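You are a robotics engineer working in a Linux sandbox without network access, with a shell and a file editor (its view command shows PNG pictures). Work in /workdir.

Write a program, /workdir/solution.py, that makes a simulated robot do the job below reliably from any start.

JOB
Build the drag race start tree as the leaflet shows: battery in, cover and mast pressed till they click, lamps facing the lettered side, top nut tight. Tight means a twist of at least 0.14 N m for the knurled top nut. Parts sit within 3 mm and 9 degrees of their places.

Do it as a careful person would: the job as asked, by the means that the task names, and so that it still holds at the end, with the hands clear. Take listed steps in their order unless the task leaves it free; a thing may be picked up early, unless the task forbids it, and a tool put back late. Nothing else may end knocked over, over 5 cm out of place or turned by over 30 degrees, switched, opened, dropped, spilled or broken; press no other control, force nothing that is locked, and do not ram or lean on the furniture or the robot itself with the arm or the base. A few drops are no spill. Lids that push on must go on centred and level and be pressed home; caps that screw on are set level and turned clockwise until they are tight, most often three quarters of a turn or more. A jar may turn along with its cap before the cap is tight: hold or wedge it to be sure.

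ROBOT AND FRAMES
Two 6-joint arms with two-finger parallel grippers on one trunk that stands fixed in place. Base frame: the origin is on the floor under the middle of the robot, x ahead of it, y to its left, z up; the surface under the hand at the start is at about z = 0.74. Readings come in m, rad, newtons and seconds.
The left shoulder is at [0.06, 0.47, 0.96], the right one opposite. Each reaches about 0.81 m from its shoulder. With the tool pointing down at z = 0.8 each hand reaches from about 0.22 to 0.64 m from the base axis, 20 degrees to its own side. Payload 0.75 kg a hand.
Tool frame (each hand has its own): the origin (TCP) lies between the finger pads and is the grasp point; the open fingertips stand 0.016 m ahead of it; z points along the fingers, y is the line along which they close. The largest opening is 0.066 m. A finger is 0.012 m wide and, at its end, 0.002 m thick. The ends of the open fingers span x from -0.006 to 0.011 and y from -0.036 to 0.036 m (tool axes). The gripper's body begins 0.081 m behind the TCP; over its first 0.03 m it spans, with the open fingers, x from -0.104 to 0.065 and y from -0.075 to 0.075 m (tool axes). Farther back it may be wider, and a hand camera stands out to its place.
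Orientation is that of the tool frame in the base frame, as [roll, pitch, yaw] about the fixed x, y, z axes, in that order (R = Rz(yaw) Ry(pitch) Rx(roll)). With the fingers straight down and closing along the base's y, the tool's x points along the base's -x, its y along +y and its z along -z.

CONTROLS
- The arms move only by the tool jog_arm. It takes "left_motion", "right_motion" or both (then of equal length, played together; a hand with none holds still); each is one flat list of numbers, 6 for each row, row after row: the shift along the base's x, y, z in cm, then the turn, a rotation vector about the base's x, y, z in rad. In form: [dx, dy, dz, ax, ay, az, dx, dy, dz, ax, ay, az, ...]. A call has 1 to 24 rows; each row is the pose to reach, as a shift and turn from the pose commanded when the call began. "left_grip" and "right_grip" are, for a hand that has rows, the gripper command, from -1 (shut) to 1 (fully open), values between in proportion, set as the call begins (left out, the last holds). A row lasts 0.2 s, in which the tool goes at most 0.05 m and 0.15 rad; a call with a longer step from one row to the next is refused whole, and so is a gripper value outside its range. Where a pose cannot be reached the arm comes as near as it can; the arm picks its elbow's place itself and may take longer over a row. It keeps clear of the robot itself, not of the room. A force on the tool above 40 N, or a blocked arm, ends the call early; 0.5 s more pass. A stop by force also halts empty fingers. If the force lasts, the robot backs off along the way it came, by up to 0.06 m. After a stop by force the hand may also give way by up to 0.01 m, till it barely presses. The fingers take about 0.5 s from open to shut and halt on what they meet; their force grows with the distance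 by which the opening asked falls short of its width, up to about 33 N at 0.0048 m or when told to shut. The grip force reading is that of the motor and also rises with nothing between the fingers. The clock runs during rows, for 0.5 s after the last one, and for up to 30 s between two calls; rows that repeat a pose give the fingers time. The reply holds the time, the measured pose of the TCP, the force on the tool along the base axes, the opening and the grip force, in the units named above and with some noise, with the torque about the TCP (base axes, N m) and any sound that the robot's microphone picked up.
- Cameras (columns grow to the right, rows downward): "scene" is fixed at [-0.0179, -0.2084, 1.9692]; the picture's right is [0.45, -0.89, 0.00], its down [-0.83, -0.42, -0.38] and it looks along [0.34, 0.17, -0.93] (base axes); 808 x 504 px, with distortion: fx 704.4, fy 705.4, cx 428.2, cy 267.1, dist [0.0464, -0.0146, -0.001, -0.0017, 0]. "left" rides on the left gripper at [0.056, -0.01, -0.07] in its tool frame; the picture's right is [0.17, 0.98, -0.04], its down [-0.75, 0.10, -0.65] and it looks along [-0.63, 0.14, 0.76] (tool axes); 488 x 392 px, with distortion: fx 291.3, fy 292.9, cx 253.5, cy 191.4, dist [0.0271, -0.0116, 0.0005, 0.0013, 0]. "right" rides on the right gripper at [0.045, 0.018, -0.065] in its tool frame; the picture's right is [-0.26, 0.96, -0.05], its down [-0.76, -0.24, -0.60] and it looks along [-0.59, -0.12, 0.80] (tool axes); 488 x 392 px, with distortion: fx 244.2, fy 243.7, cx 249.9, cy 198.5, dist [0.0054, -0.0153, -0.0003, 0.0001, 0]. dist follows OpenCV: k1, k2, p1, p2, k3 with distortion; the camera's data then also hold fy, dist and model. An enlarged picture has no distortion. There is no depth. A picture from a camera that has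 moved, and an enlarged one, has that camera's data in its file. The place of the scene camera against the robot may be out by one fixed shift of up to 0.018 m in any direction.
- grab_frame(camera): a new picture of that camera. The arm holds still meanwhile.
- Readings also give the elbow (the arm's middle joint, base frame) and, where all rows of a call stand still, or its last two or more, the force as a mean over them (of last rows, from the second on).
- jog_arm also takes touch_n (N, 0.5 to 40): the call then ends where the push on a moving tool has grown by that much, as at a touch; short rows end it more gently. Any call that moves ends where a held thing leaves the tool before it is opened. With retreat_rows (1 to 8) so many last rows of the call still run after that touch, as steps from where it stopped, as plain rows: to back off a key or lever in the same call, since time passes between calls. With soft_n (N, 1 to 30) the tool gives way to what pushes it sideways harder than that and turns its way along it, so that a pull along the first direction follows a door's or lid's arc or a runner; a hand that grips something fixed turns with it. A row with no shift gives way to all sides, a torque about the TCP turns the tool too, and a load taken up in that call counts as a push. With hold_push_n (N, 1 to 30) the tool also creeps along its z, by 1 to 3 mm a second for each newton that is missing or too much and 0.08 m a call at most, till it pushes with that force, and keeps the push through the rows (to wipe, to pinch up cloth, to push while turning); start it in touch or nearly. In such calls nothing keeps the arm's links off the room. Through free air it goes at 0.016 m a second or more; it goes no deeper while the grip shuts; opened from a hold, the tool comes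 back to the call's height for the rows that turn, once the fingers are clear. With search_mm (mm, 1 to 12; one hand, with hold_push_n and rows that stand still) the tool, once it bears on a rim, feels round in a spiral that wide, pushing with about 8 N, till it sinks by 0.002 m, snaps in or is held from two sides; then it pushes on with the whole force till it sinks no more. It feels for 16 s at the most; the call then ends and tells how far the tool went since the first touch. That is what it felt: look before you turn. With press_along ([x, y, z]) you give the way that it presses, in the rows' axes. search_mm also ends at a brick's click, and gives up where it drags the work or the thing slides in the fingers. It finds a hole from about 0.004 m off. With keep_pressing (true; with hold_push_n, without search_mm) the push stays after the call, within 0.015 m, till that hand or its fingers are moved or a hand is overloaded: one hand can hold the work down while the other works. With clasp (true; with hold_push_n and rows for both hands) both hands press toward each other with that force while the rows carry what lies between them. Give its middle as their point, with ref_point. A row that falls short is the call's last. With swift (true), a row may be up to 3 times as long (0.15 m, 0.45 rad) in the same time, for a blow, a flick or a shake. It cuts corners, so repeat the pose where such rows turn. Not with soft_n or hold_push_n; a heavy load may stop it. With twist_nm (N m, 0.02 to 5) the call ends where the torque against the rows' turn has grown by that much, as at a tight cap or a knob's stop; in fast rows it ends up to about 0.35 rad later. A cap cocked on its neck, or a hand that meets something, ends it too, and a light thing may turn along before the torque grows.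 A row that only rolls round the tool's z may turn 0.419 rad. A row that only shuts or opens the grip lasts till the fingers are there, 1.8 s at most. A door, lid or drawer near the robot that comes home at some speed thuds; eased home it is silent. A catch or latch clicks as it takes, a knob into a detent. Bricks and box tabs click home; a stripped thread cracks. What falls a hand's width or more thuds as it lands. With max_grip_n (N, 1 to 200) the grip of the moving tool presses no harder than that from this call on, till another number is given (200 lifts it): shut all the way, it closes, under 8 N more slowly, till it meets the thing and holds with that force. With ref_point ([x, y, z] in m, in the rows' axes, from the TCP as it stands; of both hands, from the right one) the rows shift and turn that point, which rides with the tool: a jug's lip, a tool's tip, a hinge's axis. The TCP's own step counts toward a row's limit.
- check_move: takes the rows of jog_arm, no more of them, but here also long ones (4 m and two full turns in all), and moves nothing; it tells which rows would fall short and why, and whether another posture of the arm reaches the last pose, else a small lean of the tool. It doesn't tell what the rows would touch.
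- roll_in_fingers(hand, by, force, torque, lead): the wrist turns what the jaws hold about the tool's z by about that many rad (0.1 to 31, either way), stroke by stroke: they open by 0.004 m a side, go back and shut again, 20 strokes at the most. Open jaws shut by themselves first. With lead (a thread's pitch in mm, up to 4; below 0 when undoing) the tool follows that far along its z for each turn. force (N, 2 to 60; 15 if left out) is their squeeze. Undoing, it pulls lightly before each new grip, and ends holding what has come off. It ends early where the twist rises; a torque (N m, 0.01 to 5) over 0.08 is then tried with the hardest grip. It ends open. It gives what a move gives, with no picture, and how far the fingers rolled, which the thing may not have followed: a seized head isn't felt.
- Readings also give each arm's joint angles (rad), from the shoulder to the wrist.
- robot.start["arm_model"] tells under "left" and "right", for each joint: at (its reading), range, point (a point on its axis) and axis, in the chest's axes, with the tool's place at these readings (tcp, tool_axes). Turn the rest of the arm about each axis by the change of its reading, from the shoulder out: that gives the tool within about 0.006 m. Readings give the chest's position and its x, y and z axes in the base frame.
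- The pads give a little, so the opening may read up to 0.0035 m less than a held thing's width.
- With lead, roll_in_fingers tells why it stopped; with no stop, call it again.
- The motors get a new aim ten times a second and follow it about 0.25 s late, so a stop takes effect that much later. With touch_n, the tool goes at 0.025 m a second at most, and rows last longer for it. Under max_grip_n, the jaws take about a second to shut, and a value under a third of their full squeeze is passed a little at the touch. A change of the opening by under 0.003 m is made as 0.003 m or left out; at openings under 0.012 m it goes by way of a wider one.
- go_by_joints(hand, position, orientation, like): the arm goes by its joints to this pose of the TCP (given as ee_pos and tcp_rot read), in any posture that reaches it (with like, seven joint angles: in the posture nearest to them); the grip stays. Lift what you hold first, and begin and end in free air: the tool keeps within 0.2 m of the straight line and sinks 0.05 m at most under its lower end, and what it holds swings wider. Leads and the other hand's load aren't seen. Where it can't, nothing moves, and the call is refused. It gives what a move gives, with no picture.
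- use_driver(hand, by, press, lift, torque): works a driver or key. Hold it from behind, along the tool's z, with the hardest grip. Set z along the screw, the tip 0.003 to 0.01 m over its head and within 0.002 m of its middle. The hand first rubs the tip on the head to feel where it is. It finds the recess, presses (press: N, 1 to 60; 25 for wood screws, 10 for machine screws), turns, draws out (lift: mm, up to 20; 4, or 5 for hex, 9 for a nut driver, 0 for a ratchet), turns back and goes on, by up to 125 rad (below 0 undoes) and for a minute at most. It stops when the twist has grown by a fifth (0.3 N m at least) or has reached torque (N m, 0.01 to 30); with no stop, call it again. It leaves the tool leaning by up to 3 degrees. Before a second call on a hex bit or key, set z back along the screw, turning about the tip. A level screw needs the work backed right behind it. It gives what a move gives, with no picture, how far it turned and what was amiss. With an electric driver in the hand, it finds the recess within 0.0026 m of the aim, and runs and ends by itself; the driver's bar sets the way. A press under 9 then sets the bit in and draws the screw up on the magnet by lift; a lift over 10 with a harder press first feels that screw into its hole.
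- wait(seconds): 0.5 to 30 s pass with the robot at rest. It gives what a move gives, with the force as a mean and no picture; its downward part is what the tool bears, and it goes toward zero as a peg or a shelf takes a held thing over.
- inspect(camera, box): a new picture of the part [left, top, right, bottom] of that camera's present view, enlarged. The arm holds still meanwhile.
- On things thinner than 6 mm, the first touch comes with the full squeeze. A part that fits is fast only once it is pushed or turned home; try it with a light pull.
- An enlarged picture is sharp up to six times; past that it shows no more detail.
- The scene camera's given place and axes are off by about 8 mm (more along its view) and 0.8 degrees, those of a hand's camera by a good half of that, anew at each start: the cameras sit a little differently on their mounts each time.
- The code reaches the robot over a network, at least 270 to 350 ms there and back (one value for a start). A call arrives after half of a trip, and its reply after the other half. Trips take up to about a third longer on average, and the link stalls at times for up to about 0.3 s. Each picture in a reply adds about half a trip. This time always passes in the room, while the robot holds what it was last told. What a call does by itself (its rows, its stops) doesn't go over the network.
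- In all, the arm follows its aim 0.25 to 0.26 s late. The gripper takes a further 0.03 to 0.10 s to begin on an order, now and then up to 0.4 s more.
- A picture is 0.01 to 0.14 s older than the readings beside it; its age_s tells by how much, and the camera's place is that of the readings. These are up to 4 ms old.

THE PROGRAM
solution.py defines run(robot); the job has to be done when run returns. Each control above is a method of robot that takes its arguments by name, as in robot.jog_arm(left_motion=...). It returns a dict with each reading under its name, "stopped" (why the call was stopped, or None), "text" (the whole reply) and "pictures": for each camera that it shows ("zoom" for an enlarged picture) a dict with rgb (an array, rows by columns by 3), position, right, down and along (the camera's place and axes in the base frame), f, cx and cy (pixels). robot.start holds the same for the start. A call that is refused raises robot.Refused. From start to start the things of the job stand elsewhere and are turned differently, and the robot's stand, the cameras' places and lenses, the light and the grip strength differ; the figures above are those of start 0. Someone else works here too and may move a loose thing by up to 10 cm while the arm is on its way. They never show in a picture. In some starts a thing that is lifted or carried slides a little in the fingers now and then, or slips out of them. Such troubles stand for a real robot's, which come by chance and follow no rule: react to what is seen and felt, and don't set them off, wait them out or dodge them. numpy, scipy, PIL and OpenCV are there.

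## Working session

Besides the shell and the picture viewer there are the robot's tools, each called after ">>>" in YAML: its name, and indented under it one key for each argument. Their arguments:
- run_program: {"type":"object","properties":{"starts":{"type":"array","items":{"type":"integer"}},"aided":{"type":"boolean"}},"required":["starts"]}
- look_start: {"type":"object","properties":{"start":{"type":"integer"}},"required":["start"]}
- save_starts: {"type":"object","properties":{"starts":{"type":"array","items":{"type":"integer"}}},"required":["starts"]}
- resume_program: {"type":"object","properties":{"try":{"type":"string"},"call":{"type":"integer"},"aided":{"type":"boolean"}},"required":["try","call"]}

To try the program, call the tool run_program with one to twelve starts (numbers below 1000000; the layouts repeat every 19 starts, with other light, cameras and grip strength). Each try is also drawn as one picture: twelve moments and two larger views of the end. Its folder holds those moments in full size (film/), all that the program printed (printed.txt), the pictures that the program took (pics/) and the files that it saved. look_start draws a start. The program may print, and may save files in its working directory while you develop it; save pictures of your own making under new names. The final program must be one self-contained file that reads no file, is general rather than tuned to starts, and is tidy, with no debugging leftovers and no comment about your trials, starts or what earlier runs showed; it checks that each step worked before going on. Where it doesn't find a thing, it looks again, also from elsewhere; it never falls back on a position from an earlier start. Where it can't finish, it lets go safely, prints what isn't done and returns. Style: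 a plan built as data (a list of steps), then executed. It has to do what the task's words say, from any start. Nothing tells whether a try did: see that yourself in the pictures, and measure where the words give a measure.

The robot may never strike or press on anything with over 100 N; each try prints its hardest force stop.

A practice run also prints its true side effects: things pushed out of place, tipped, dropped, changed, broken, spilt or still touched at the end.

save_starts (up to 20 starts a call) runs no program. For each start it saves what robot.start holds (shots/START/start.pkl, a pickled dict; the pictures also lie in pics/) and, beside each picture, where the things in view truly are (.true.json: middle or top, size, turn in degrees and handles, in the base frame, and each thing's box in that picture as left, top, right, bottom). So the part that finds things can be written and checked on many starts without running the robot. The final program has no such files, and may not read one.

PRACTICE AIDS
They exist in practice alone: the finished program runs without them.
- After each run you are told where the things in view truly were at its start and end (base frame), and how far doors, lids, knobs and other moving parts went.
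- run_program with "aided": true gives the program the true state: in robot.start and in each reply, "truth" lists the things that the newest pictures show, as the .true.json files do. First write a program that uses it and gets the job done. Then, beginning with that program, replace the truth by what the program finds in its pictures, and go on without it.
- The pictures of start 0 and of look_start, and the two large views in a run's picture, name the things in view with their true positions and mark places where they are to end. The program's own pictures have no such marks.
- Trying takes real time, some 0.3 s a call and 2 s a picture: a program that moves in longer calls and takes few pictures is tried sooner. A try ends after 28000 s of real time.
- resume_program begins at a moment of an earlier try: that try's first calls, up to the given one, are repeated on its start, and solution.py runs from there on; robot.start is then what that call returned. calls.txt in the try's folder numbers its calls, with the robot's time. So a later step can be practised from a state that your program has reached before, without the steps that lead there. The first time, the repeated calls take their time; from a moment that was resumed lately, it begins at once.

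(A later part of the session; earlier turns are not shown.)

View /workdir/tmp/ov0.png

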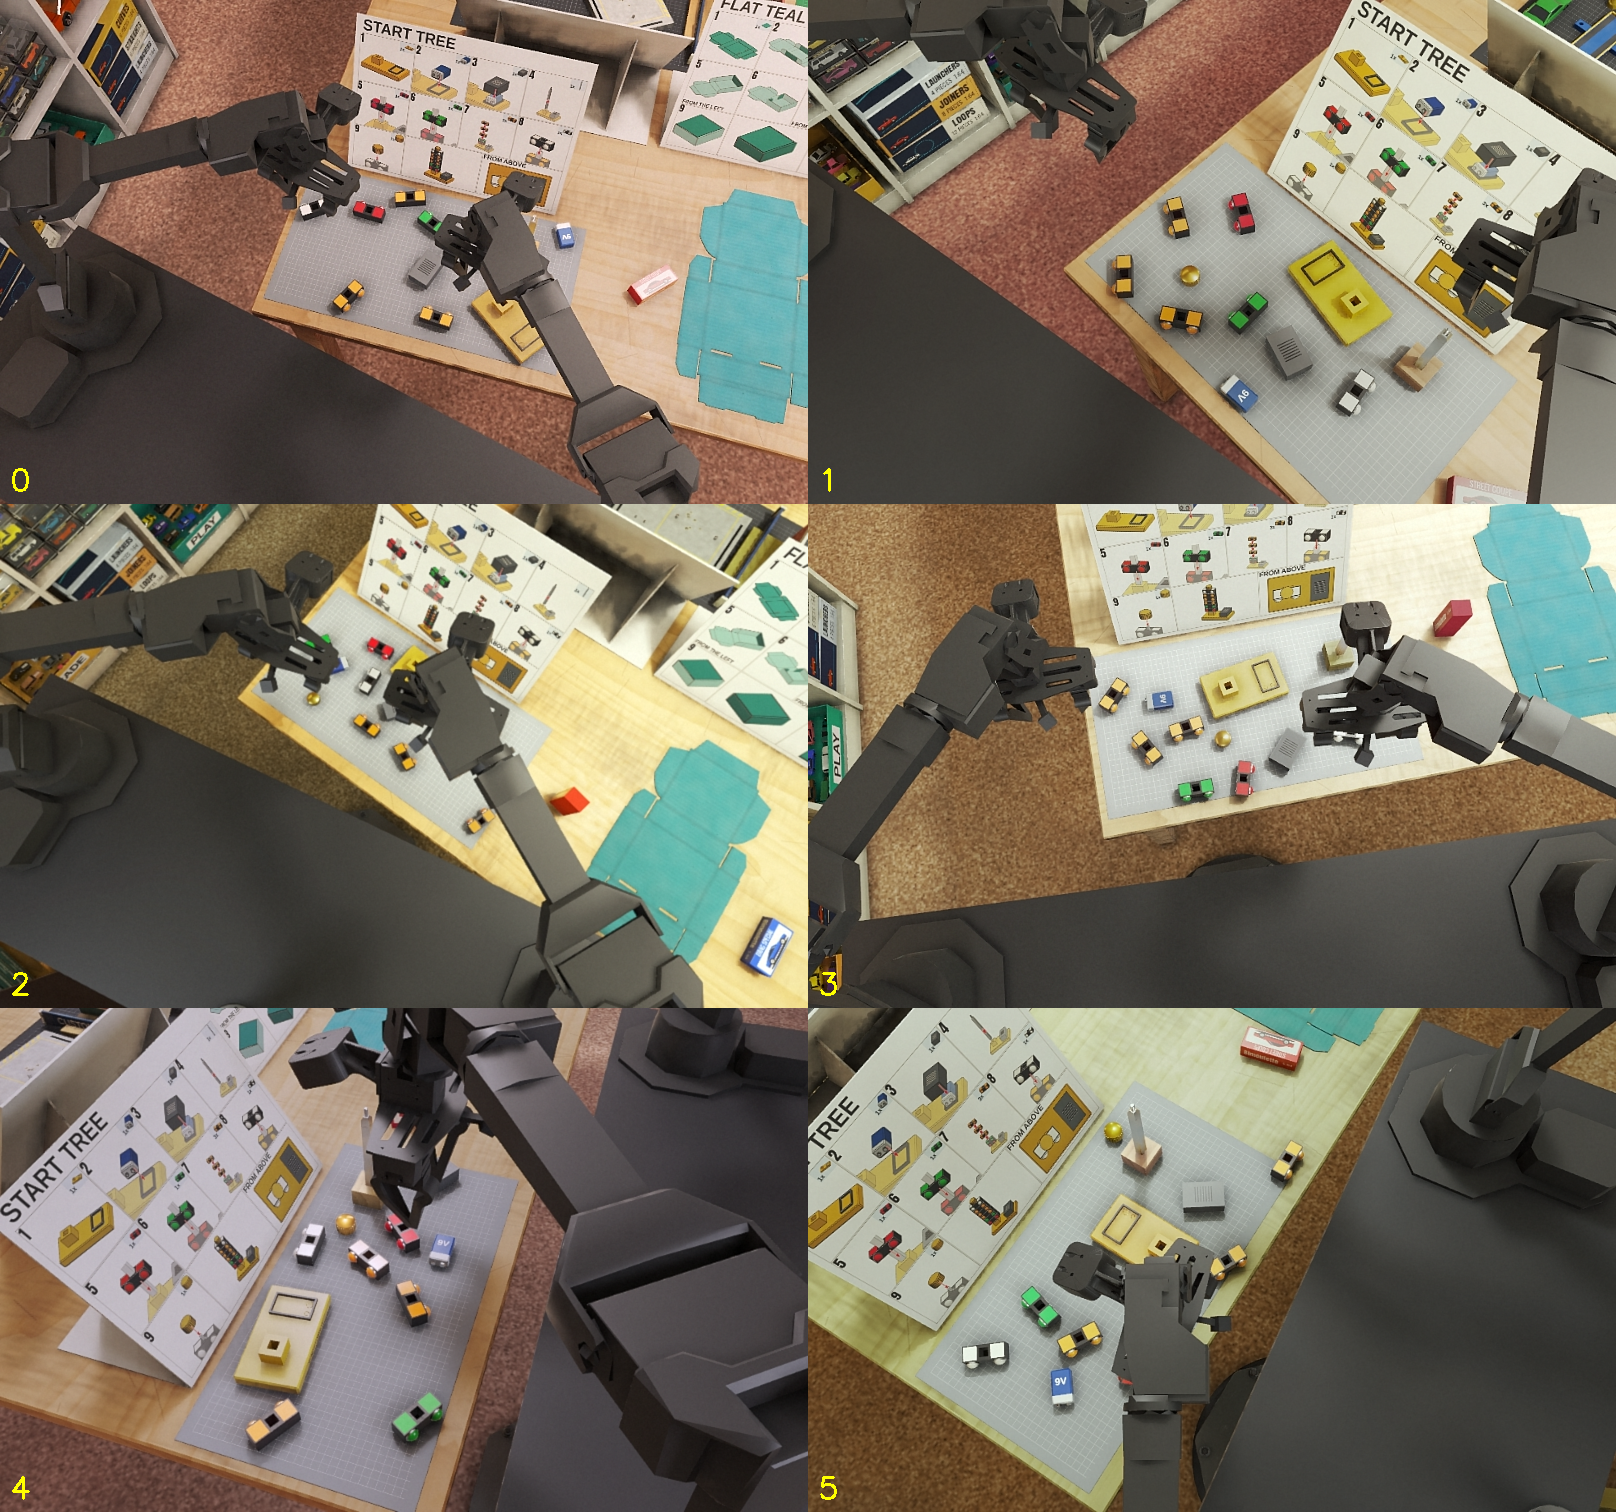

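View /workdir/tmp/ov1.png

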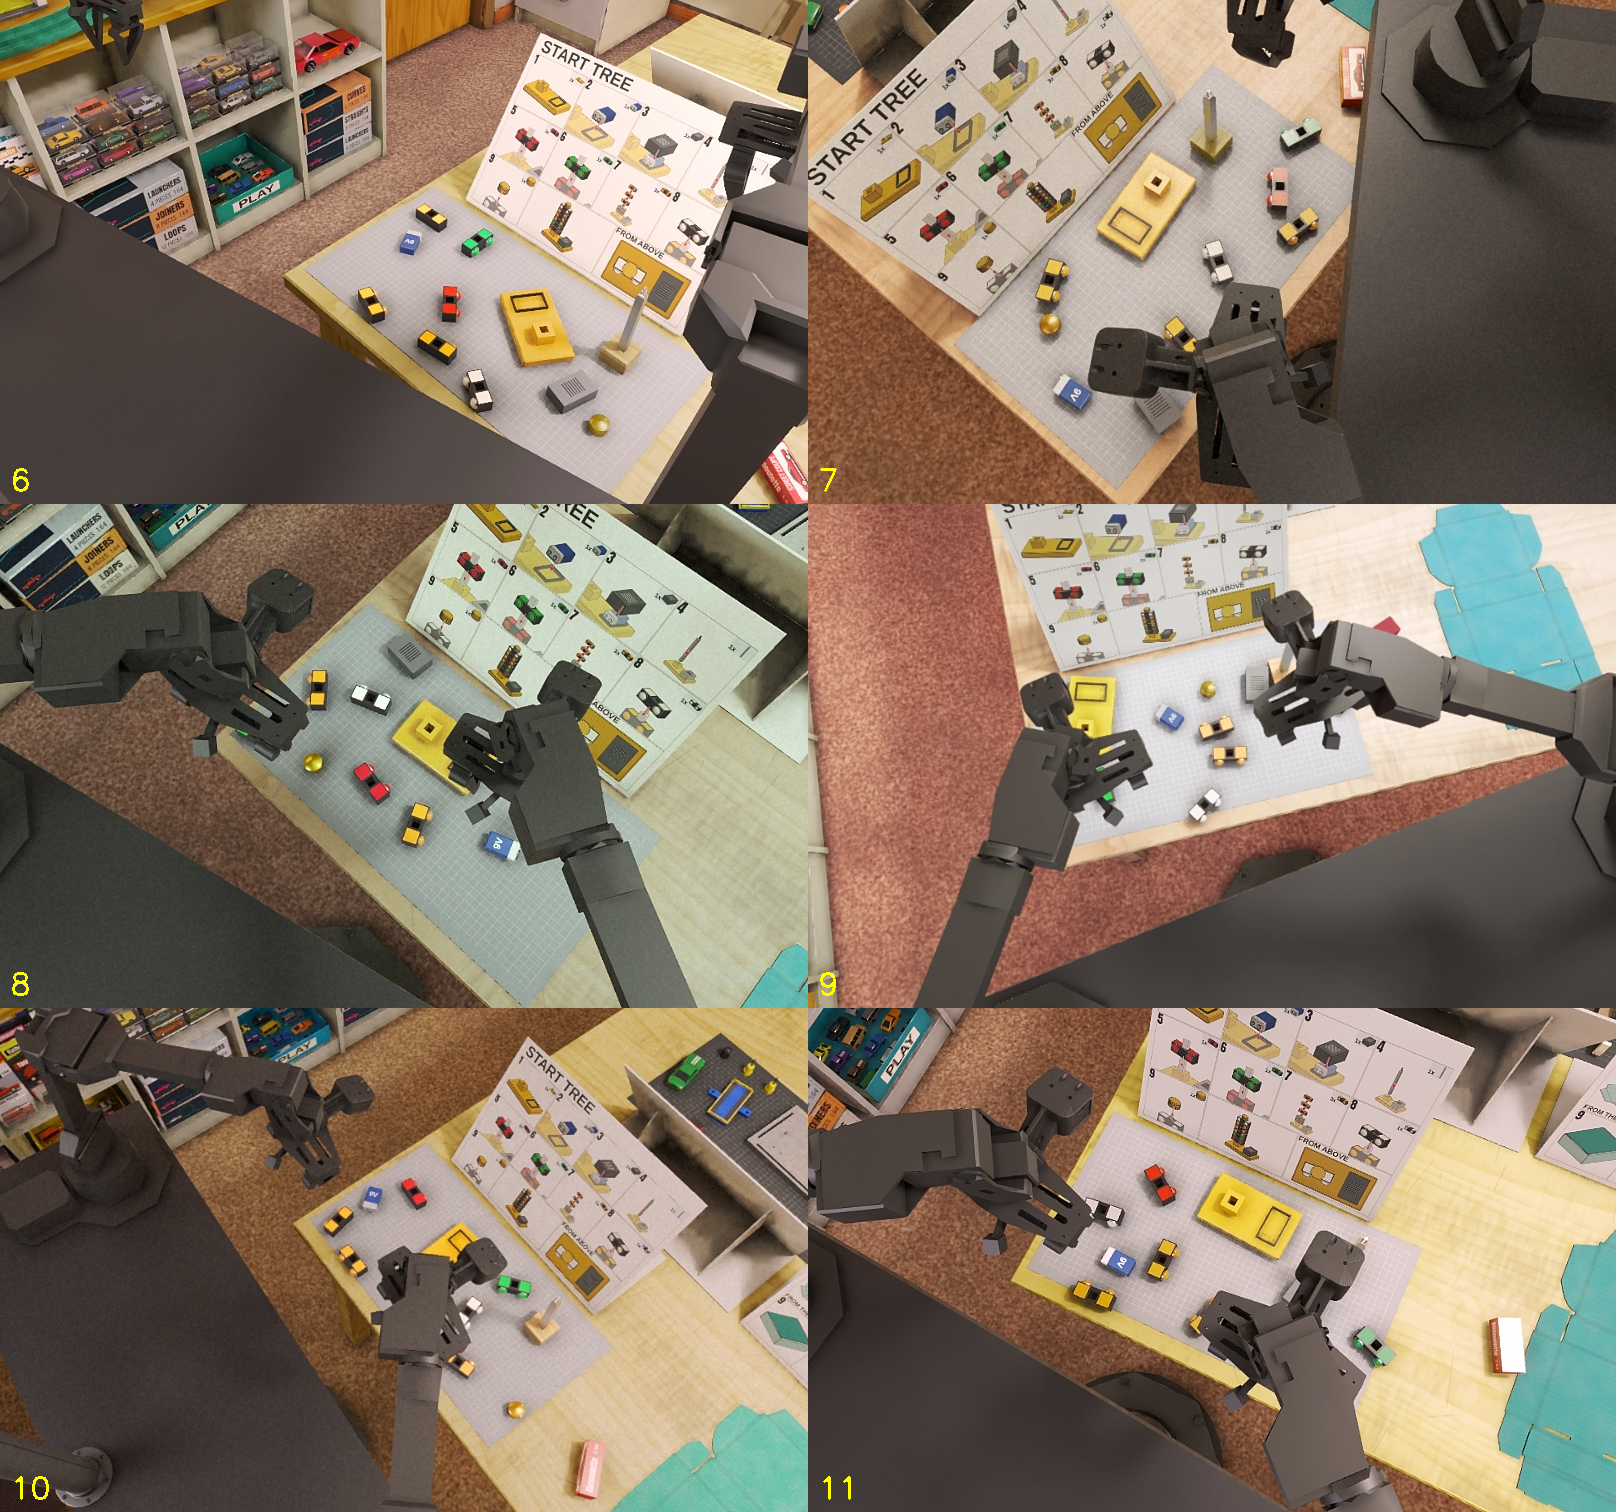

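View /workdir/tmp/ov2.png

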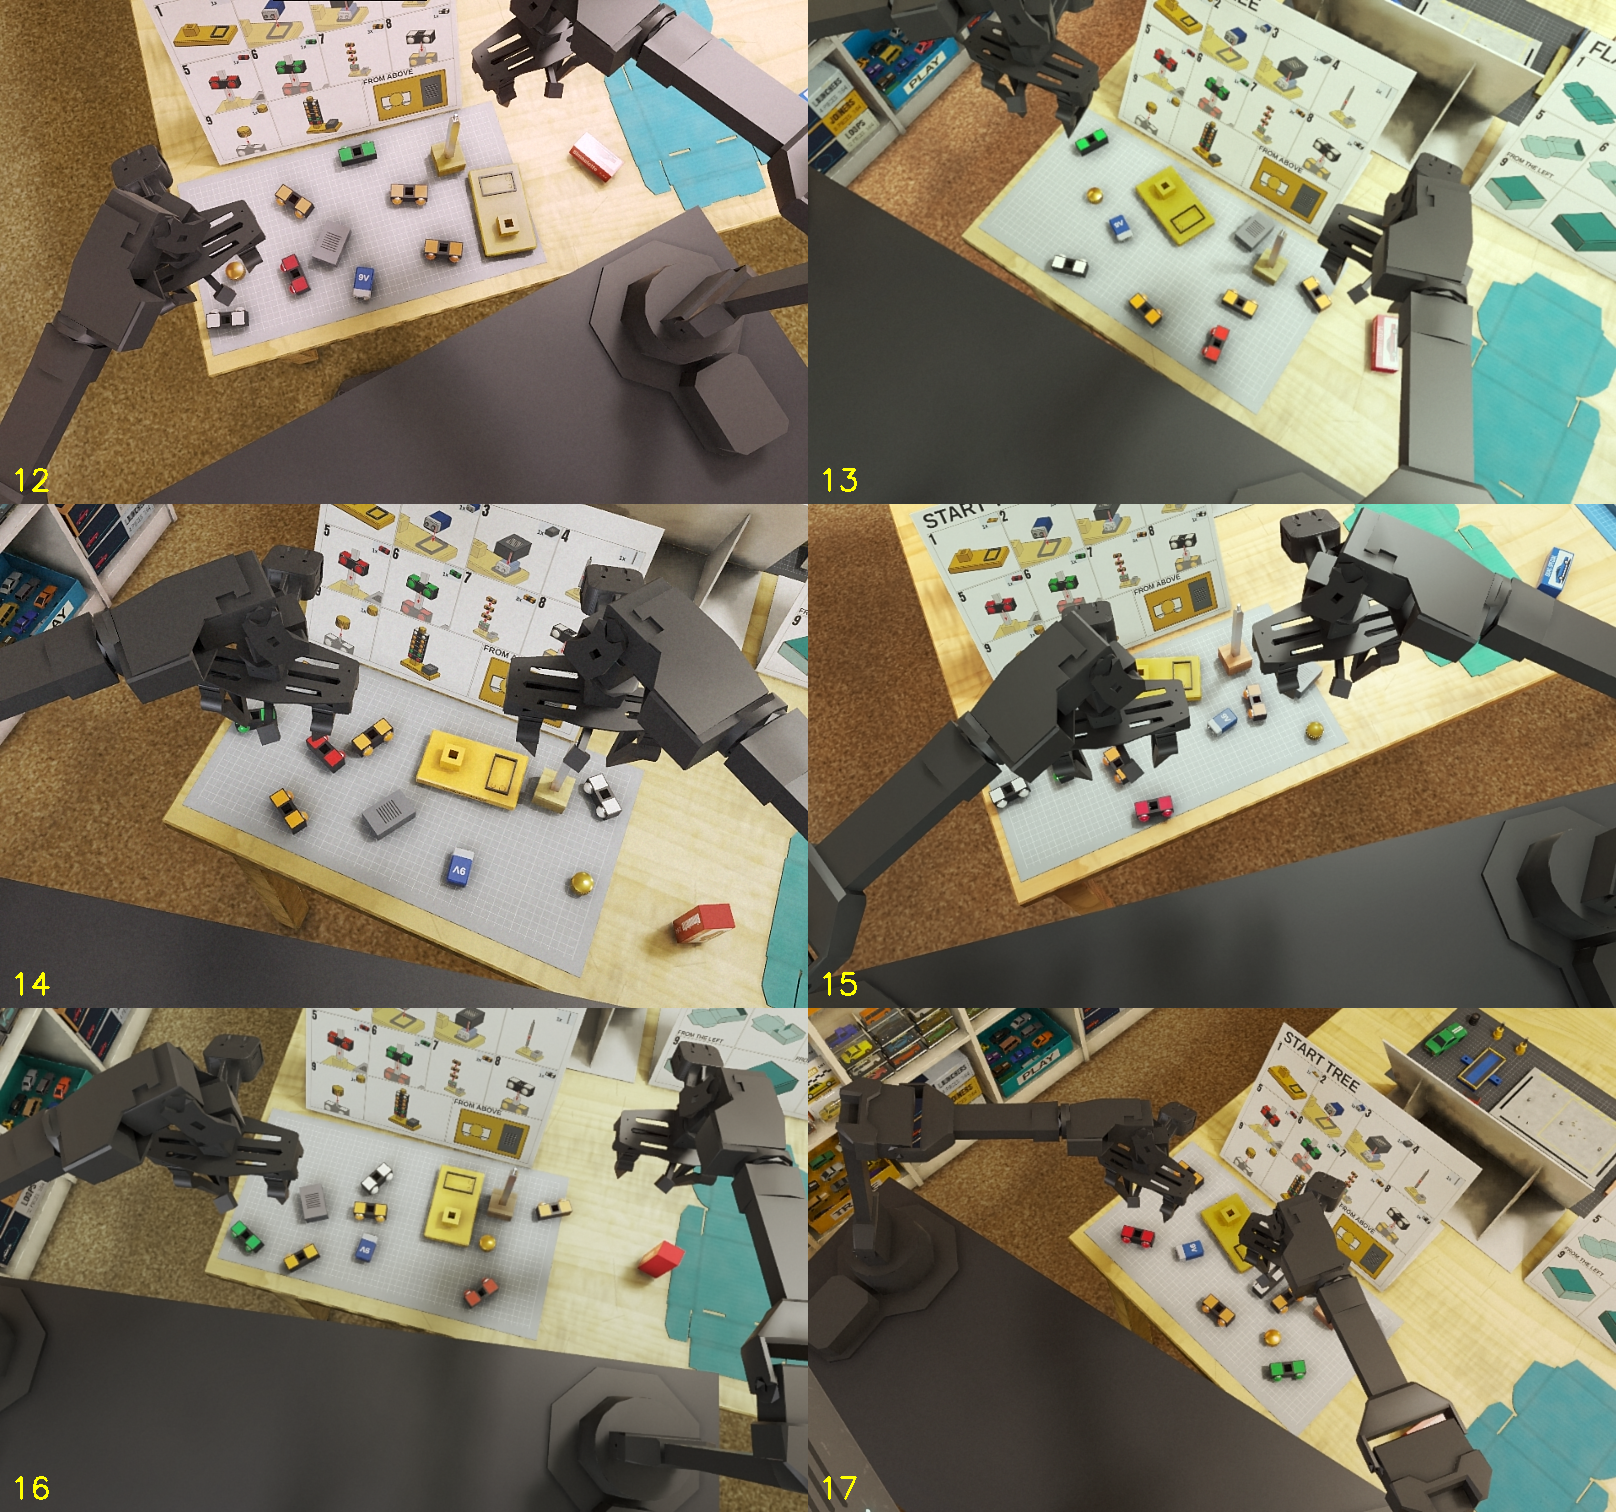

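```bash
cd /workdir && cat > solution.py <<'E'
import numpy as np, cv2, pickle, os, time
def proj(p,X):
    d=np.array(X)-p['position']
    return np.array([p['cx']+p['f']*(d@p['right'])/(d@p['along']),p['cy']+p['f']*(d@p['down'])/(d@p['along'])])
def run(robot):
    s=robot.start
    print(s.keys())
    print(s['truth'])
    sc=s['pictures']['scene']
    tr=s['truth']
    if isinstance(tr,dict): tr=tr.get('things',tr)
    n=6
    L=np.array([0.3,0.5,1.05])-s['left_ee_pos']; R=np.array([0.3,-0.6,1.05])-s['right_ee_pos']
    r=robot.jog_arm(left_motion=[float(x) for i in range(1,17) for x in list(L*100*i/16)+[0,0,0]],right_motion=[float(x) for i in range(1,17) for x in list(R*100*i/16)+[0,0,0]])
    print(r['text']); print(r.keys(), r['pictures'].keys())
    for t in tr:
        if 'size' not in t: continue
        c=proj(sc,t['centre']); h=max(t['size'])*0.7*sc['f']/np.linalg.norm(np.array(t['centre'])-sc['position'])
        if 'leaflet' in t['name']:
            for dx in (-1,1):
                for dy in (-1,1):
                    cc=c+np.array([dx,dy])*h*0.3
                    b=[int(max(0,cc[0]-h*.42)),int(max(0,cc[1]-h*.42)),int(min(808,cc[0]+h*.42)),int(min(504,cc[1]+h*.42))]
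                    r=robot.inspect(camera='scene',box=b)
            continue
        b=[int(max(0,c[0]-h)),int(max(0,c[1]-h)),int(min(808,c[0]+h)),int(min(504,c[1]+h))]
        try:
            t0=time.time()
            r=robot.inspect(camera='scene',box=b)
            print(t['name'],b,time.time()-t0,r['text'],{k:(v if k!='rgb' else v.shape) for k,v in r['pictures']['zoom'].items()})
        except robot.Refused as e: print(e)
E
```

```text
(no output)
```

>>> run_program:
  starts: [1]
  aided: true

```text
start 1: the program ran to its end; ended at 12 s after 17 calls; force stops 0; side effects: none; picture: runs/003_start1/film.png
truly, at the start (base frame, m): start tree base middle [0.464, -0.212, 0.768], turned 68.0 degrees; block battery middle [0.264, -0.178, 0.758], turned 173.0 degrees; red lamp pod middle [0.488, -0.027, 0.759], turned -131.0 degrees; green lamp pod middle [0.364, -0.122, 0.759], turned 171.0 degrees; amber lamp pod middle [0.426, 0.048, 0.759], turned -131.0 degrees; amber lamp pod middle [0.307, 0.054, 0.759], turned -141.0 degrees; amber lamp pod middle [0.3, -0.055, 0.759], turned -66.0 degrees; white lamp pod middle [0.353, -0.307, 0.759], turned -1.0 degrees; battery cover middle [0.348, -0.202, 0.76], turned -29.0 degrees; square mast middle [0.429, -0.354, 0.833], turned -100.0 degrees; knurled top nut middle [0.364, -0.024, 0.759], turned 11.0 degrees; boxed car middle [0.328, -0.501, 0.762], turned -68.0 degrees; start tree leaflet middle [0.636, -0.24, 0.88], turned -99.0 degrees; flat teal box left side middle [0.346, -0.666, 0.749], turned to 0.0 degrees (shut 90.0, open 0.0); flat teal box left back ear middle [0.435, -0.682, 0.749], turned to 0.0 degrees (shut 90.0, open 0.0); flat teal box left lid wing middle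 [0.521, -0.706, 0.749], turned to 0.0 degrees (shut 90.0, open 0.0)
truly, at the end (base frame, m): start tree base middle [0.464, -0.212, 0.768], turned 68.0 degrees; block battery middle [0.264, -0.178, 0.758], turned 173.0 degrees; red lamp pod middle [0.488, -0.027, 0.759], turned -131.0 degrees; green lamp pod middle [0.364, -0.122, 0.759], turned 171.0 degrees; amber lamp pod middle [0.426, 0.048, 0.759], turned -131.0 degrees; amber lamp pod middle [0.307, 0.054, 0.759], turned -141.0 degrees; amber lamp pod middle [0.3, -0.055, 0.759], turned -66.0 degrees; white lamp pod middle [0.353, -0.307, 0.759], turned -1.0 degrees; battery cover middle [0.348, -0.202, 0.76], turned -29.0 degrees; square mast middle [0.429, -0.354, 0.833], turned -100.0 degrees; knurled top nut middle [0.364, -0.024, 0.759], turned 11.0 degrees; boxed car middle [0.328, -0.501, 0.762], turned -68.0 degrees; flat teal box left front ear middle [0.255, -0.651, 0.749], turned to -0.0 degrees (shut 90.0, open 0.0); flat teal box left side middle [0.346, -0.666, 0.749], turned to 0.0 degrees (shut 90.0, open 0.0); flat teal box left back ear middle [0.435, -0.682, 0.749], turned to 0.0 degrees (shut 90.0, open 0.0); flat teal box front wall middle [0.24, -0.748, 0.749], turned to -0.0 degrees (shut 90.0, open 0.0)
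truly, parts that move: flat teal box left side turns from 90 (shut) to 0 (open) degrees: 0 at the start, 0 to 0 on the way, 0 at the end; flat teal box left back ear turns from 90 (shut) to 0 (open) degrees: 0 at the start, 0 to 0 on the way, 0 at the end; flat teal box left lid wing turns from 90 (shut) to 0 (open) degrees: 0 at the start, 0 to 0 on the way, 0 at the end; flat teal box back wall turns from 90 (shut) to 0 (open) degrees: -0 at the start, -0 to -0 on the way, -0 at the end; flat teal box left front ear turns from 90 (shut) to 0 (open) degrees: -0 at the start, -0 to -0 on the way, -0 at the end; flat teal box front wall turns from 90 (shut) to 0 (open) degrees: -0 at the start, -0 to -0 on the way, -0 at the end
, 292] 0.8637521266937256 9.03 times; it has an f, cx and cy of its own {'position': array([ 0.0728, -0.3109,  1.6569]), 'right': array([ 0.5802, -0.8145,  0.    ]), 'down': array([-0.7386, -0.5262, -0.4215]), 'along': array([ 0.3433,  0.2446, -0.9068]), 'f': 6174.0, 'cx': 1416.7, 'cy': 174.4, 'age_s': 0.037, 'rgb': (507, 808, 3)}
amber lamp pod [334, 280, 392, 338] 0.771202564239502 8.72 times; it has an f, cx and cy of its own {'position': array([ 0.0728, -0.3109,  1.6569]), 'right': array([ 0.5802, -0.8145,  0.    ]), 'down': array([-0.7386, -0.5262, -0.4215]), 'along': array([ 0.3433,  0.2446, -0.9068]), 'f': 5965.0, 'cx': 886.2, 'cy': -215.9, 'age_s': 0.042, 'rgb': (507, 808, 3)}
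white lamp pod [508, 352, 567, 411] 0.7602789402008057 8.60 times; it has an f, cx and cy of its own {'position': array([ 0.0728, -0.3109,  1.6569]), 'right': array([ 0.5802, -0.8145,  0.    ]), 'down': array([-0.7386, -0.5262, -0.4215]), 'along': array([ 0.3433,  0.2446, -0.9068]), 'f': 5882.0, 'cx': -618.4, 'cy': -831.5, 'age_s': 0.031, 'rgb': (507, 808, 3)}
battery cover [439, 310, 501, 372] 0.7705838680267334 8.16 times; it has an f, cx and cy of its own {'position': array([ 0.0728, -0.3109,  1.6569]), 'right': array([ 0.5802, -0.8145,  0.    ]), 'down': array([-0.7386, -0.5262, -0.4215]), 'along': array([ 0.3433,  0.2446, -0.9068]), 'f': 5579.4, 'cx': -17.5, 'cy': -446.6, 'age_s': 0.03, 'rgb': (507, 808, 3)}
square mast [526, 256, 694, 424] 0.7923407554626465 3.02 times; it has an f, cx and cy of its own {'position': array([ 0.0728, -0.3109,  1.6569]), 'right': array([ 0.5802, -0.8145,  0.    ]), 'down': array([-0.7386, -0.5262, -0.4215]), 'along': array([ 0.3433,  0.2446, -0.9068]), 'f': 2066.0, 'cx': -171.6, 'cy': -2.3, 'age_s': 0.039, 'rgb': (507, 808, 3)}
knurled top nut [360, 250, 386, 277] 0.8378086090087891 15.66 times; it has an f, cx and cy of its own {'position': array([ 0.0728, -0.3109,  1.6569]), 'right': array([ 0.5802, -0.8145,  0.    ]), 'down': array([-0.7386, -0.5262, -0.4215]), 'along': array([ 0.3433,  0.2446, -0.9068]), 'f': 10706.8, 'cx': 1113.1, 'cy': 124.9, 'age_s': 0.028, 'rgb': (507, 808, 3)}
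boxed car [616, 442, 705, 504] 0.8108377456665039 8.19 times; it has an f, cx and cy of its own {'position': array([ 0.0728, -0.3109,  1.6569]), 'right': array([ 0.5802, -0.8145,  0.    ]), 'down': array([-0.7386, -0.5262, -0.4215]), 'along': array([ 0.3433,  0.2446, -0.9068]), 'f': 5601.6, 'cx': -1560.8, 'cy': -1517.3, 'age_s': 0.023, 'rgb': (507, 808, 3)}
```

```bash
cd /workdir && ls -R runs/003_start1 | head -80; cat runs/003_start1/calls.txt | cut -c1-200; head -c 6000 runs/003_start1/printed.txt | tail -c 3500
```

```text
runs/003_start1:
calls.txt
film
film.png
pics
printed.txt
solution.py

runs/003_start1/film:
00_0s.png
01_0s.png
02_5s.png
03_5s.png
04_5s.png
05_5s.png
06_10s.png
07_10s.png
08_10s.png
09_10s.png
10_12s.png
11_12s.png

runs/003_start1/pics:
000_left.json
000_left.png
000_right.json
000_right.png
000_scene.json
000_scene.png
002_zoom.json
002_zoom.png
003_zoom.json
003_zoom.png
004_zoom.json
004_zoom.png
006_zoom.json
006_zoom.png
007_zoom.json
007_zoom.png
008_zoom.json
008_zoom.png
009_zoom.json
009_zoom.png
010_zoom.json
010_zoom.png
011_zoom.json
011_zoom.png
012_zoom.json
012_zoom.png
013_zoom.json
013_zoom.png
014_zoom.json
014_zoom.png
015_zoom.json
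015_zoom.png
017_zoom.json
017_zoom.png
018_zoom.json
018_zoom.png
019_zoom.json
019_zoom.png
1 3.9 s jog_arm
2 4.2 s inspect
3 4.8 s inspect
4 5.2 s inspect
5 5.8 s inspect
6 6.2 s inspect
7 6.7 s inspect
8 7.3 s inspect
9 7.8 s inspect
10 8.3 s inspect
11 8.8 s inspect
12 9.3 s inspect
13 9.8 s inspect
14 10.3 s inspect
15 10.8 s inspect
16 11.3 s inspect
17 11.8 s inspect
ear', 'centre': [0.435, -0.682, 0.749], 'handles': [[0.451, -0.693, 0.749]], 'moves': 'turns', 'axis': [-0.17, -0.99, 0.0], 'pivot': [0.411, -0.677, 0.749], 'now': 0.0, 'shut_open': [90.0, 0.0]}, {'name': 'flat teal box left lid wing', 'centre': [0.521, -0.706, 0.749], 'handles': [[0.532, -0.697, 0.749]], 'moves': 'turns', 'axis': [0.99, -0.17, 0.0], 'pivot': [0.516, -0.722, 0.749], 'now': 0.0, 'shut_open': [90.0, 0.0]}]
time: 3.9
left_ee_pos: [0.3022, 0.4989, 1.055]
left_tcp_rot: [-3.138, -0.012, 3.138]
left_ft_force: [7.3, -0.5, 2.9]
left_moment: [-0.06, -0.14, 0.13]
left_width: 0.066
left_grip_force: 0.0
left_joint angles: [-0.12, -0.372, 0.0, 1.963, 0.002, 1.564, -0.126]
left_elbow: [0.0071, 0.464, 1.261]
right_ee_pos: [0.3032, -0.5986, 1.0487]
right_tcp_rot: [3.131, -0.022, -3.14]
right_ft_force: [3.1, -0.7, -1.4]
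right_moment: [-0.03, -0.19, -0.08]
right_width: 0.066
right_grip_force: 0.0
right_joint angles: [-0.485, -0.258, 0.0, 1.885, -0.002, 1.541, -0.487]
right_elbow: [0.0429, -0.4611, 1.265]
left joints allow a turn about the tool's z of: [2.793, -3.142]
right joints allow a turn about the tool's z of: [3.491, -2.443]
chest position: [0.0001, 0.0002, 0.9602]
chest axes: [[1.0, 0.0, 0.0], [0.0, 1.0, 0.0], [0.0, 0.0, 1.0]]
dict_keys(['stopped', 'text', 'time', 'left_ee_pos', 'left_tcp_rot', 'left_ft_force', 'left_moment', 'left_width', 'left_grip_force', 'left_joint angles', 'left_elbow', 'right_ee_pos', 'right_tcp_rot', 'right_ft_force', 'right_moment', 'right_width', 'right_grip_force', 'right_joint angles', 'right_elbow', "left joints allow a turn about the tool's z of", "right joints allow a turn about the tool's z of", 'chest position', 'chest axes', 'truth', 'pictures']) dict_keys([])
start tree base [453, 210, 590, 347] 0.8579051494598389 3.69 times; it has an f, cx and cy of its own {'position': array([ 0.0728, -0.3109,  1.6569]), 'right': array([ 0.5802, -0.8145,  0.    ]), 'down': array([-0.7386, -0.5262, -0.4215]), 'along': array([ 0.3433,  0.2446, -0.9068]), 'f': 2524.9, 'cx': 23.9, 'cy': 167.4, 'age_s': 0.032, 'rgb': (507, 808, 3)}
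block battery [395, 356, 445, 405] 0.9057614803314209 10.36 times; it has an f, cx and cy of its own {'position': array([ 0.0728, -0.3109,  1.6569]), 'right': array([ 0.5802, -0.8145,  0.    ]), 'down': array([-0.7386, -0.5262, -0.4215]), 'along': array([ 0.3433,  0.2446, -0.9068]), 'f': 7084.0, 'cx': 386.1, 'cy': -1044.7, 'age_s': 0.017, 'rgb': (507, 808, 3)}
red lamp pod [397, 176, 451, 230] 0.7901077270507812 9.37 times; it has an f, cx and cy of its own {'position': array([ 0.0728, -0.3109,  1.6569]), 'right': array([ 0.5802, -0.8145,  0.    ]), 'down': array([-0.7386, -0.5262, -0.4215]), 'along': array([ 0.3433,  0.2446, -0.9068]), 'f': 6407.8, 'cx': 350.5, 'cy': 743.7, 'age_s': 0.016, 'rgb': (507, 808, 3)}
green lamp pod [400, 272, 457, 329] 1.0365116596221924 8.87 times; it has an f, cx and cy of its own {'position': array([ 0.0728, -0.3109,  1.6569]), 'right': array([ 0.5802, -0.8145,  0.    ]), 'down': array([-0.7386, -0.5262, -0.4215]), 'along': array([ 0.3433,  0.2446, -0.9068]), 'f': 6067.7, 'cx': 313.4, 'cy': -148.4, 'age_s': 0.015, 'rgb': (507, 808, 3)}
amber lamp pod [332, 180, 386, 234] 0.8146092891693115 9.37 times; it has an f, cx and cy of its own {'position': array([ 0.0728, -0.3109,  1.6569]), 'right': array([ 0.5802, -0.8145,  0.    ]), 'down': array([-0.7386, -0.5262, -0.4215]), 'along': array([ 0.3433,  0.2446, -0.9068]), 'f': 6407.8, 'cx': 959.2, 'cy': 706.1, 'ag
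```

```bash
cd /workdir && cat > dev/mont.py <<'E'
import sys, cv2, numpy as np
def mont(files,out,cols=2,scale=1.0,label=True):
    ims=[]
    for f in files:
        im=cv2.imread(f) if isinstance(f,str) else f
        if scale!=1: im=cv2.resize(im,None,fx=scale,fy=scale,interpolation=cv2.INTER_AREA if scale<1 else cv2.INTER_CUBIC)
        if label and isinstance(f,str): cv2.putText(im,'/'.join(f.split('/')[-3::2]),(4,14),0,0.45,(255,0,255),1)
        ims.append(im)
    h=max(i.shape[0] for i in ims); w=max(i.shape[1] for i in ims)
    rows=(len(ims)+cols-1)//cols
    M=np.zeros((rows*h,cols*w,3),np.uint8)
    for k,i in enumerate(ims):
        M[k//cols*h:k//cols*h+i.shape[0],k%cols*w:k%cols*w+i.shape[1]]=i
    cv2.imwrite(out,M)
if __name__=='__main__':
    mont(sys.argv[4:],sys.argv[1],int(sys.argv[2]),float(sys.argv[3]))
E
P=runs/003_start1/pics; python3 dev/mont.py tmp/a.png 2 1 $P/015_zoom.png $P/018_zoom.png $P/017_zoom.png $P/019_zoom.png;  python3 dev/mont.py tmp/b.png 2 1 $P/002_zoom.png $P/003_zoom.png $P/009_zoom.png $P/011_zoom.png $P/012_zoom.png $P/013_zoom.png
```

```text
(no output)
```

View /workdir/tmp/a.png

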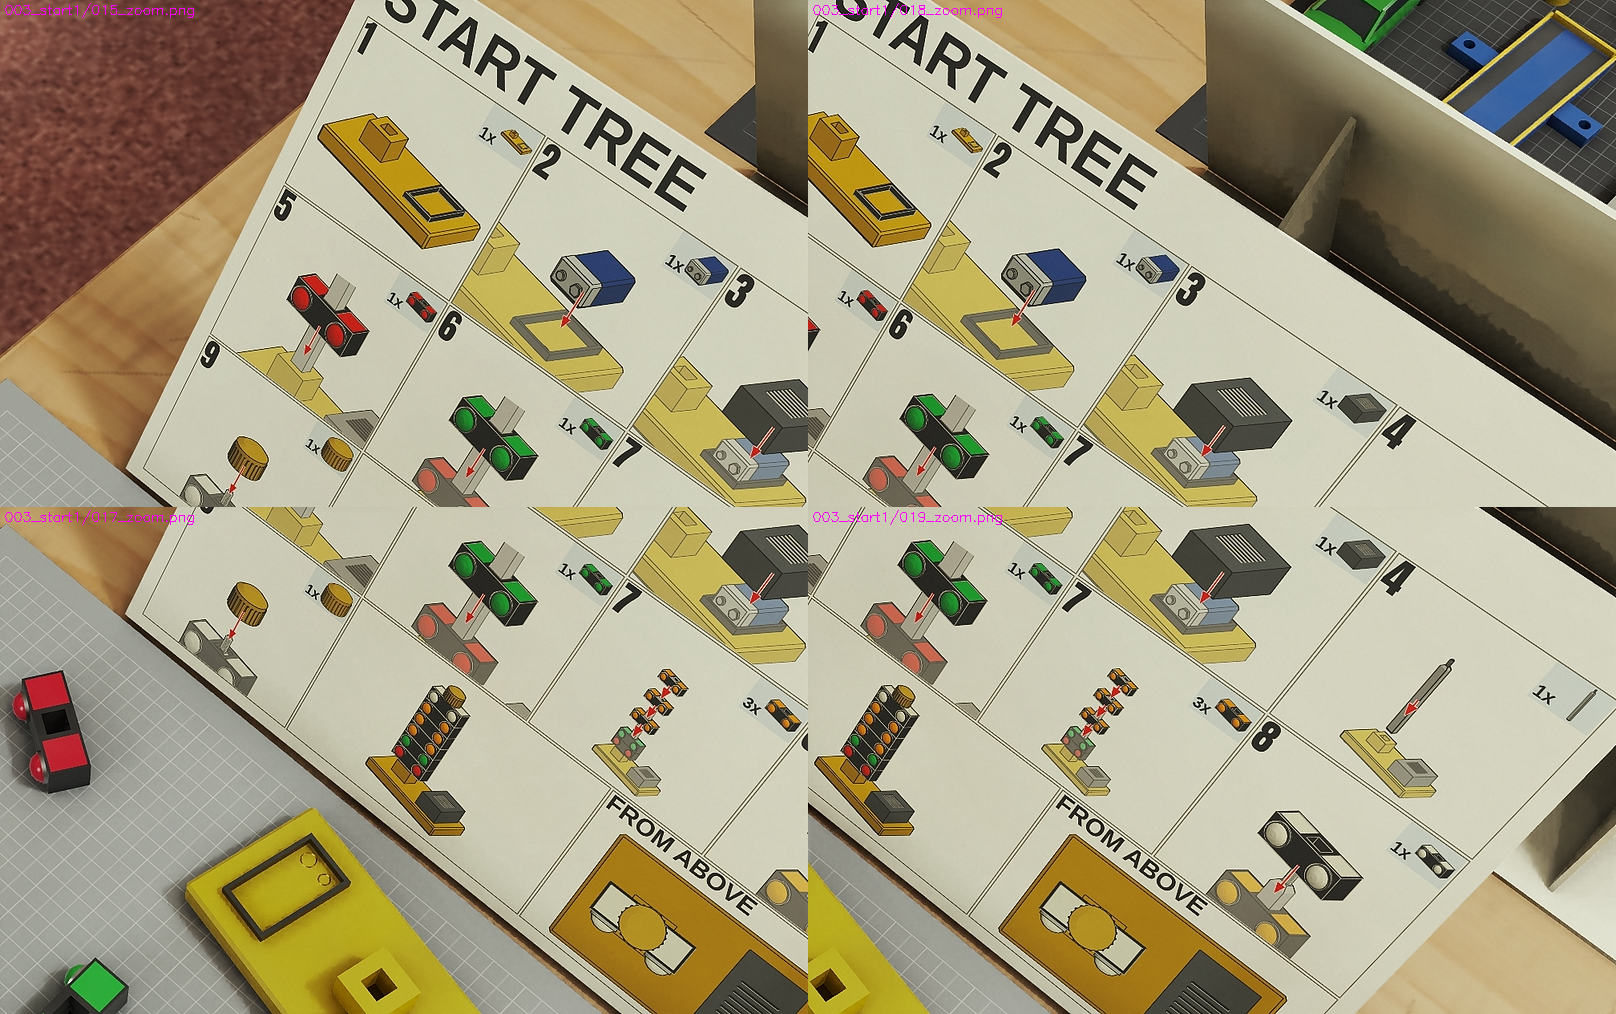

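View /workdir/tmp/b.png

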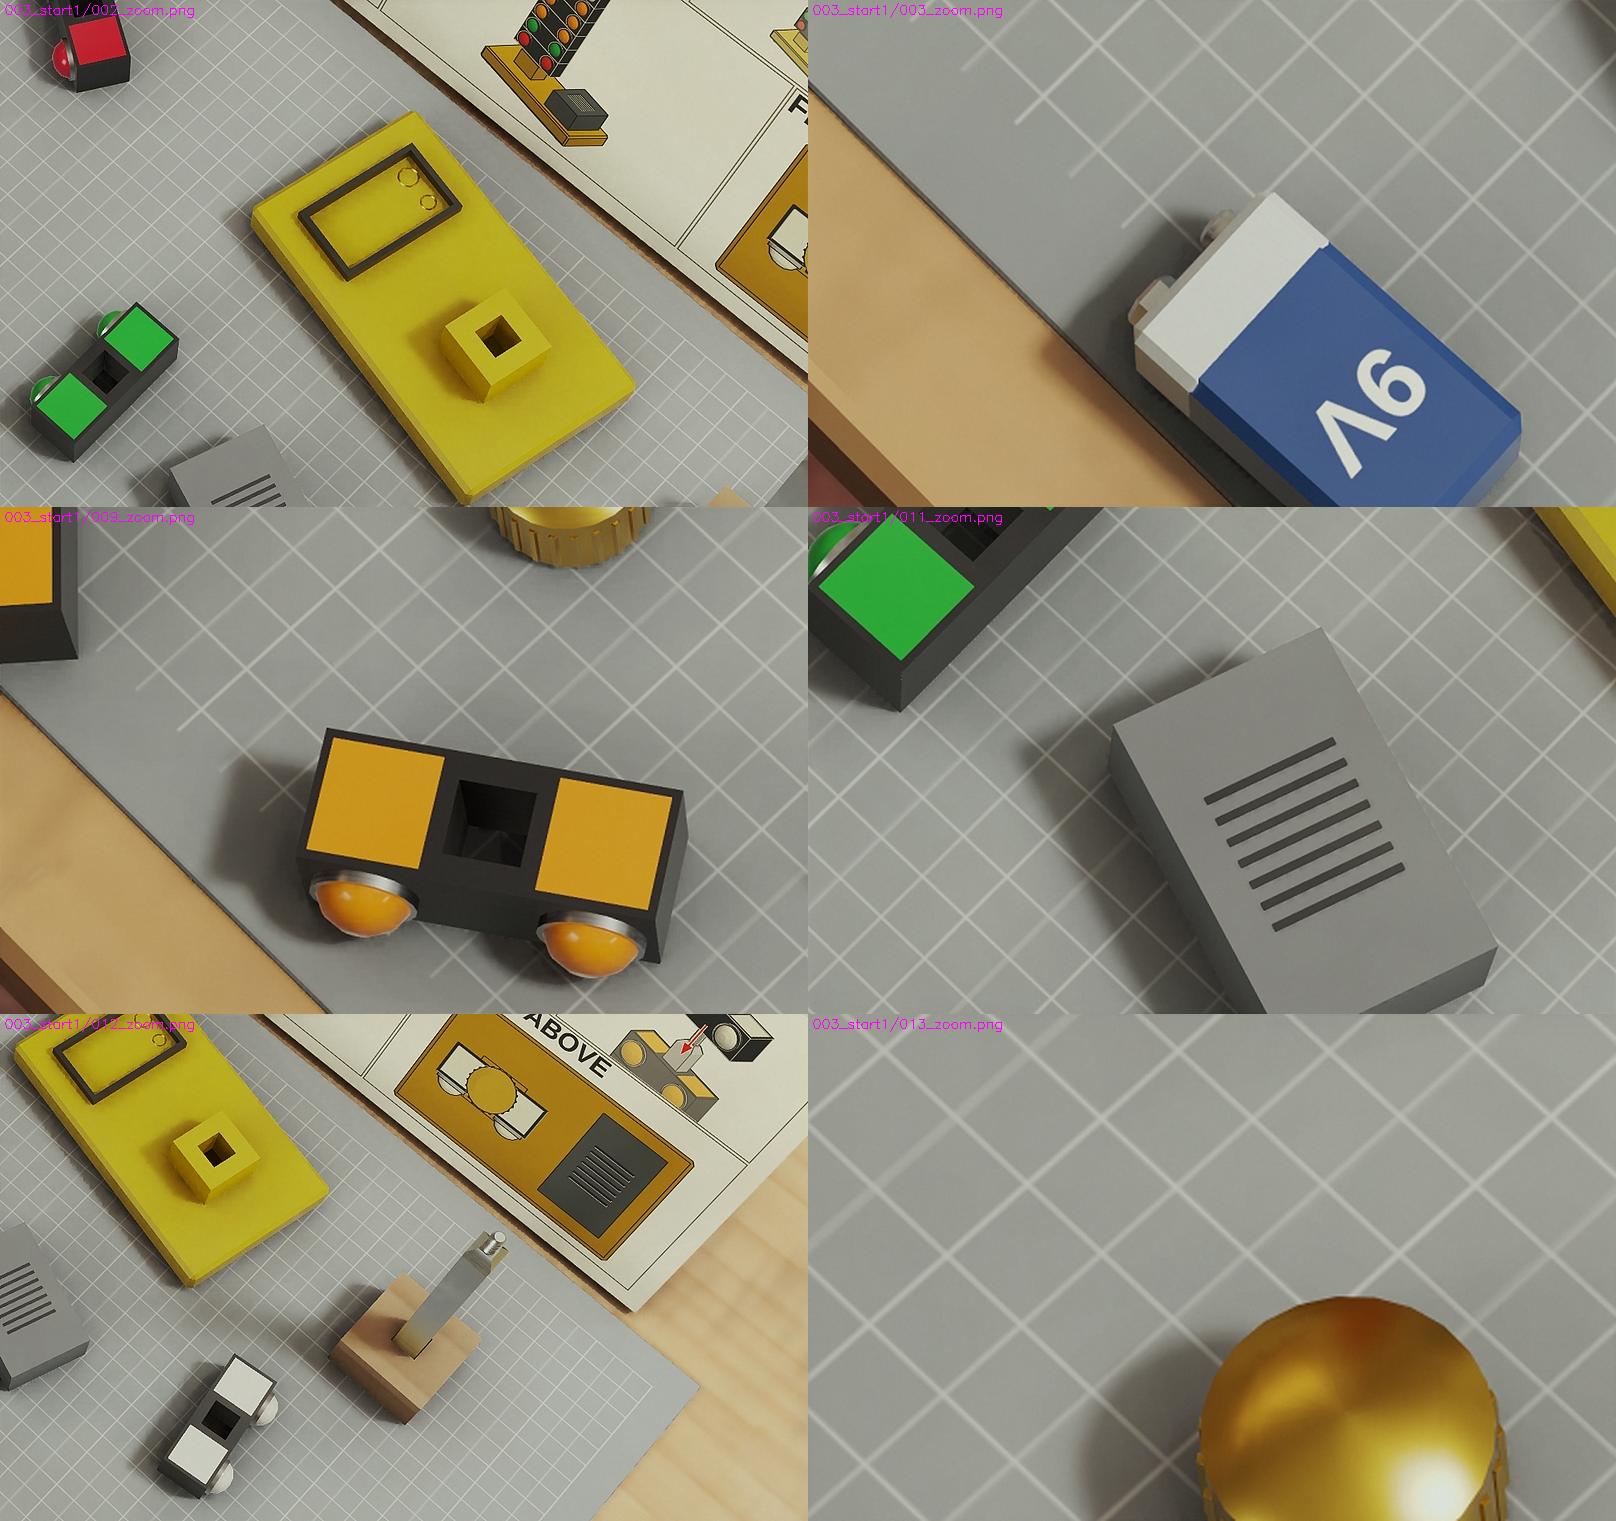

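```bash
cd /workdir && df -h . | tail -1 && cat > dev/xlib.py <<'E'
import numpy as np, cv2, pickle, os, time
from scipy.spatial.transform import Rotation as Rot
def rv(v): return Rot.from_rotvec(v).as_matrix()
def logR(R): return Rot.from_matrix(R).as_rotvec()
def Rz(a): return rv([0,0,a])
def Ry(a): return rv([0,a,0])
def Rx(a): return rv([a,0,0])
DOWN=np.diag([-1.,1,-1])
class Rec:
    def __init__(s,robot):
        s.robot=robot; s.log=[]; s.last=robot.start; s.start=robot.start; s.Refused=robot.Refused
        s.add('start',{},robot.start)
    def add(s,name,kw,r):
        q={k:v for k,v in r.items() if k!='pictures'}
        q['pictures']={c:{k:v for k,v in p.items() if k!='rgb'} for c,p in r.get('pictures',{}).items()}
        s.log.append((name,kw,q))
        if 'left_ee_pos' in r: s.last=r
    def __getattr__(s,name):
        def f(**kw):
            r=getattr(s.robot,name)(**kw); s.add(name,kw,r); return r
        return f
    def save(s): pickle.dump(s.log,open('log.pkl','wb'))
    def pose(s,h): return np.array(s.last[h+'_ee_pos']),Rot.from_euler('xyz',s.last[h+'_tcp_rot']).as_matrix()
    def rel(s,h,d,w=(0,0,0),step=0.03,hold=0,**kw):
        d=np.array(d,float); w=np.array(w,float)
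        n=int(max(1,np.ceil(np.linalg.norm(d)/step),np.ceil(np.linalg.norm(w)/0.14)))
        if n+hold>24:
            s.rel(h,d/2,w/2,step,0,**kw); return s.rel(h,d/2,w/2,step,hold,**kw)
        rows=[float(x) for i in list(range(1,n+1))+[n]*hold for x in list(d*100*i/n)+list(w*i/n)]
        if 'grip' in kw: kw[h+'_grip']=kw.pop('grip')
        return s.jog_arm(**{h+'_motion':rows},**kw)
    def go(s,h,p,R=None,**kw):
        p0,R0=s.pose(h)
        return s.rel(h,np.array(p)-p0,logR(R@R0.T) if R is not None else (0,0,0),**kw)
E
cat > dev/x1.py <<'E'
def run(robot):
    r=Rec(robot)
    print(os.getcwd())
    try:
        r.go('left',[0.3,0.45,1.05],DOWN)
        r.go('right',[0.33,-0.2,1.0],DOWN)
        t0=time.time()
        for p,yaw in [([0.35,-0.15,0.9],0),([0.35,-0.15,0.84],0),([0.35,-0.15,0.84],1.0),([0.35,-0.15,0.84],2.0),([0.35,-0.15,0.84],3.0),([0.35,-0.15,0.84],0.5),([0.35,-0.15,0.84],-1.0),
                      ([0.42,0.0,0.84],0),([0.42,0.0,0.84],1.5),([0.46,-0.15,0.86],0),([0.28,-0.2,0.84],1.0),([0.3,-0.055,0.8],-1.15),([0.42,-0.15,0.98],0)]:
            q=r.go('right',p,Rz(yaw)@DOWN)
            print(p,yaw,q['right_ee_pos'],q['right_tcp_rot'],q['right_ft_force'],q['stopped'],round(time.time()-t0,1))
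            q=r.grab_frame(camera='right'); print(q['text'][:100],q.keys())
            q=r.inspect(camera='right',box=[0,0,488,392]); print(q['text'],q['pictures']['zoom']['rgb'].shape)
            q=r.inspect(camera='right',box=[122,0,366,196])
            q=r.wait(seconds=0.5); print('   after',q['right_ee_pos'],q['right_tcp_rot'],q['right_ft_force'])
        q=r.go('right',[0.35,-0.15,0.82],DOWN)
        for ax in range(3):
            for sg in (1,-1):
                for i in range(8):
                    d=np.zeros(3); d[ax]=sg*0.001
                    q=r.rel('right',d)
                    print(ax,sg,q['right_ee_pos'],q['right_tcp_rot'],q['right_ft_force'],q['right_joint angles'])
                    q=r.inspect(camera='right',box=[122,0,366,196])
        for g in (0.5,0,-0.5,-1):
            q=r.rel('right',[0,0,0],grip=g); print(g,q['right_width'],q['right_grip_force'],q['time'])
            r.inspect(camera='right',box=[0,0,488,392])
        print(r.check_move(right_motion=[80,0,0,0,0,0])['text'])
    finally: r.save()
E
cat dev/xlib.py dev/x1.py > solution.py
```

```text
/dev/vda        252G  1.5G   80G   2% /
```

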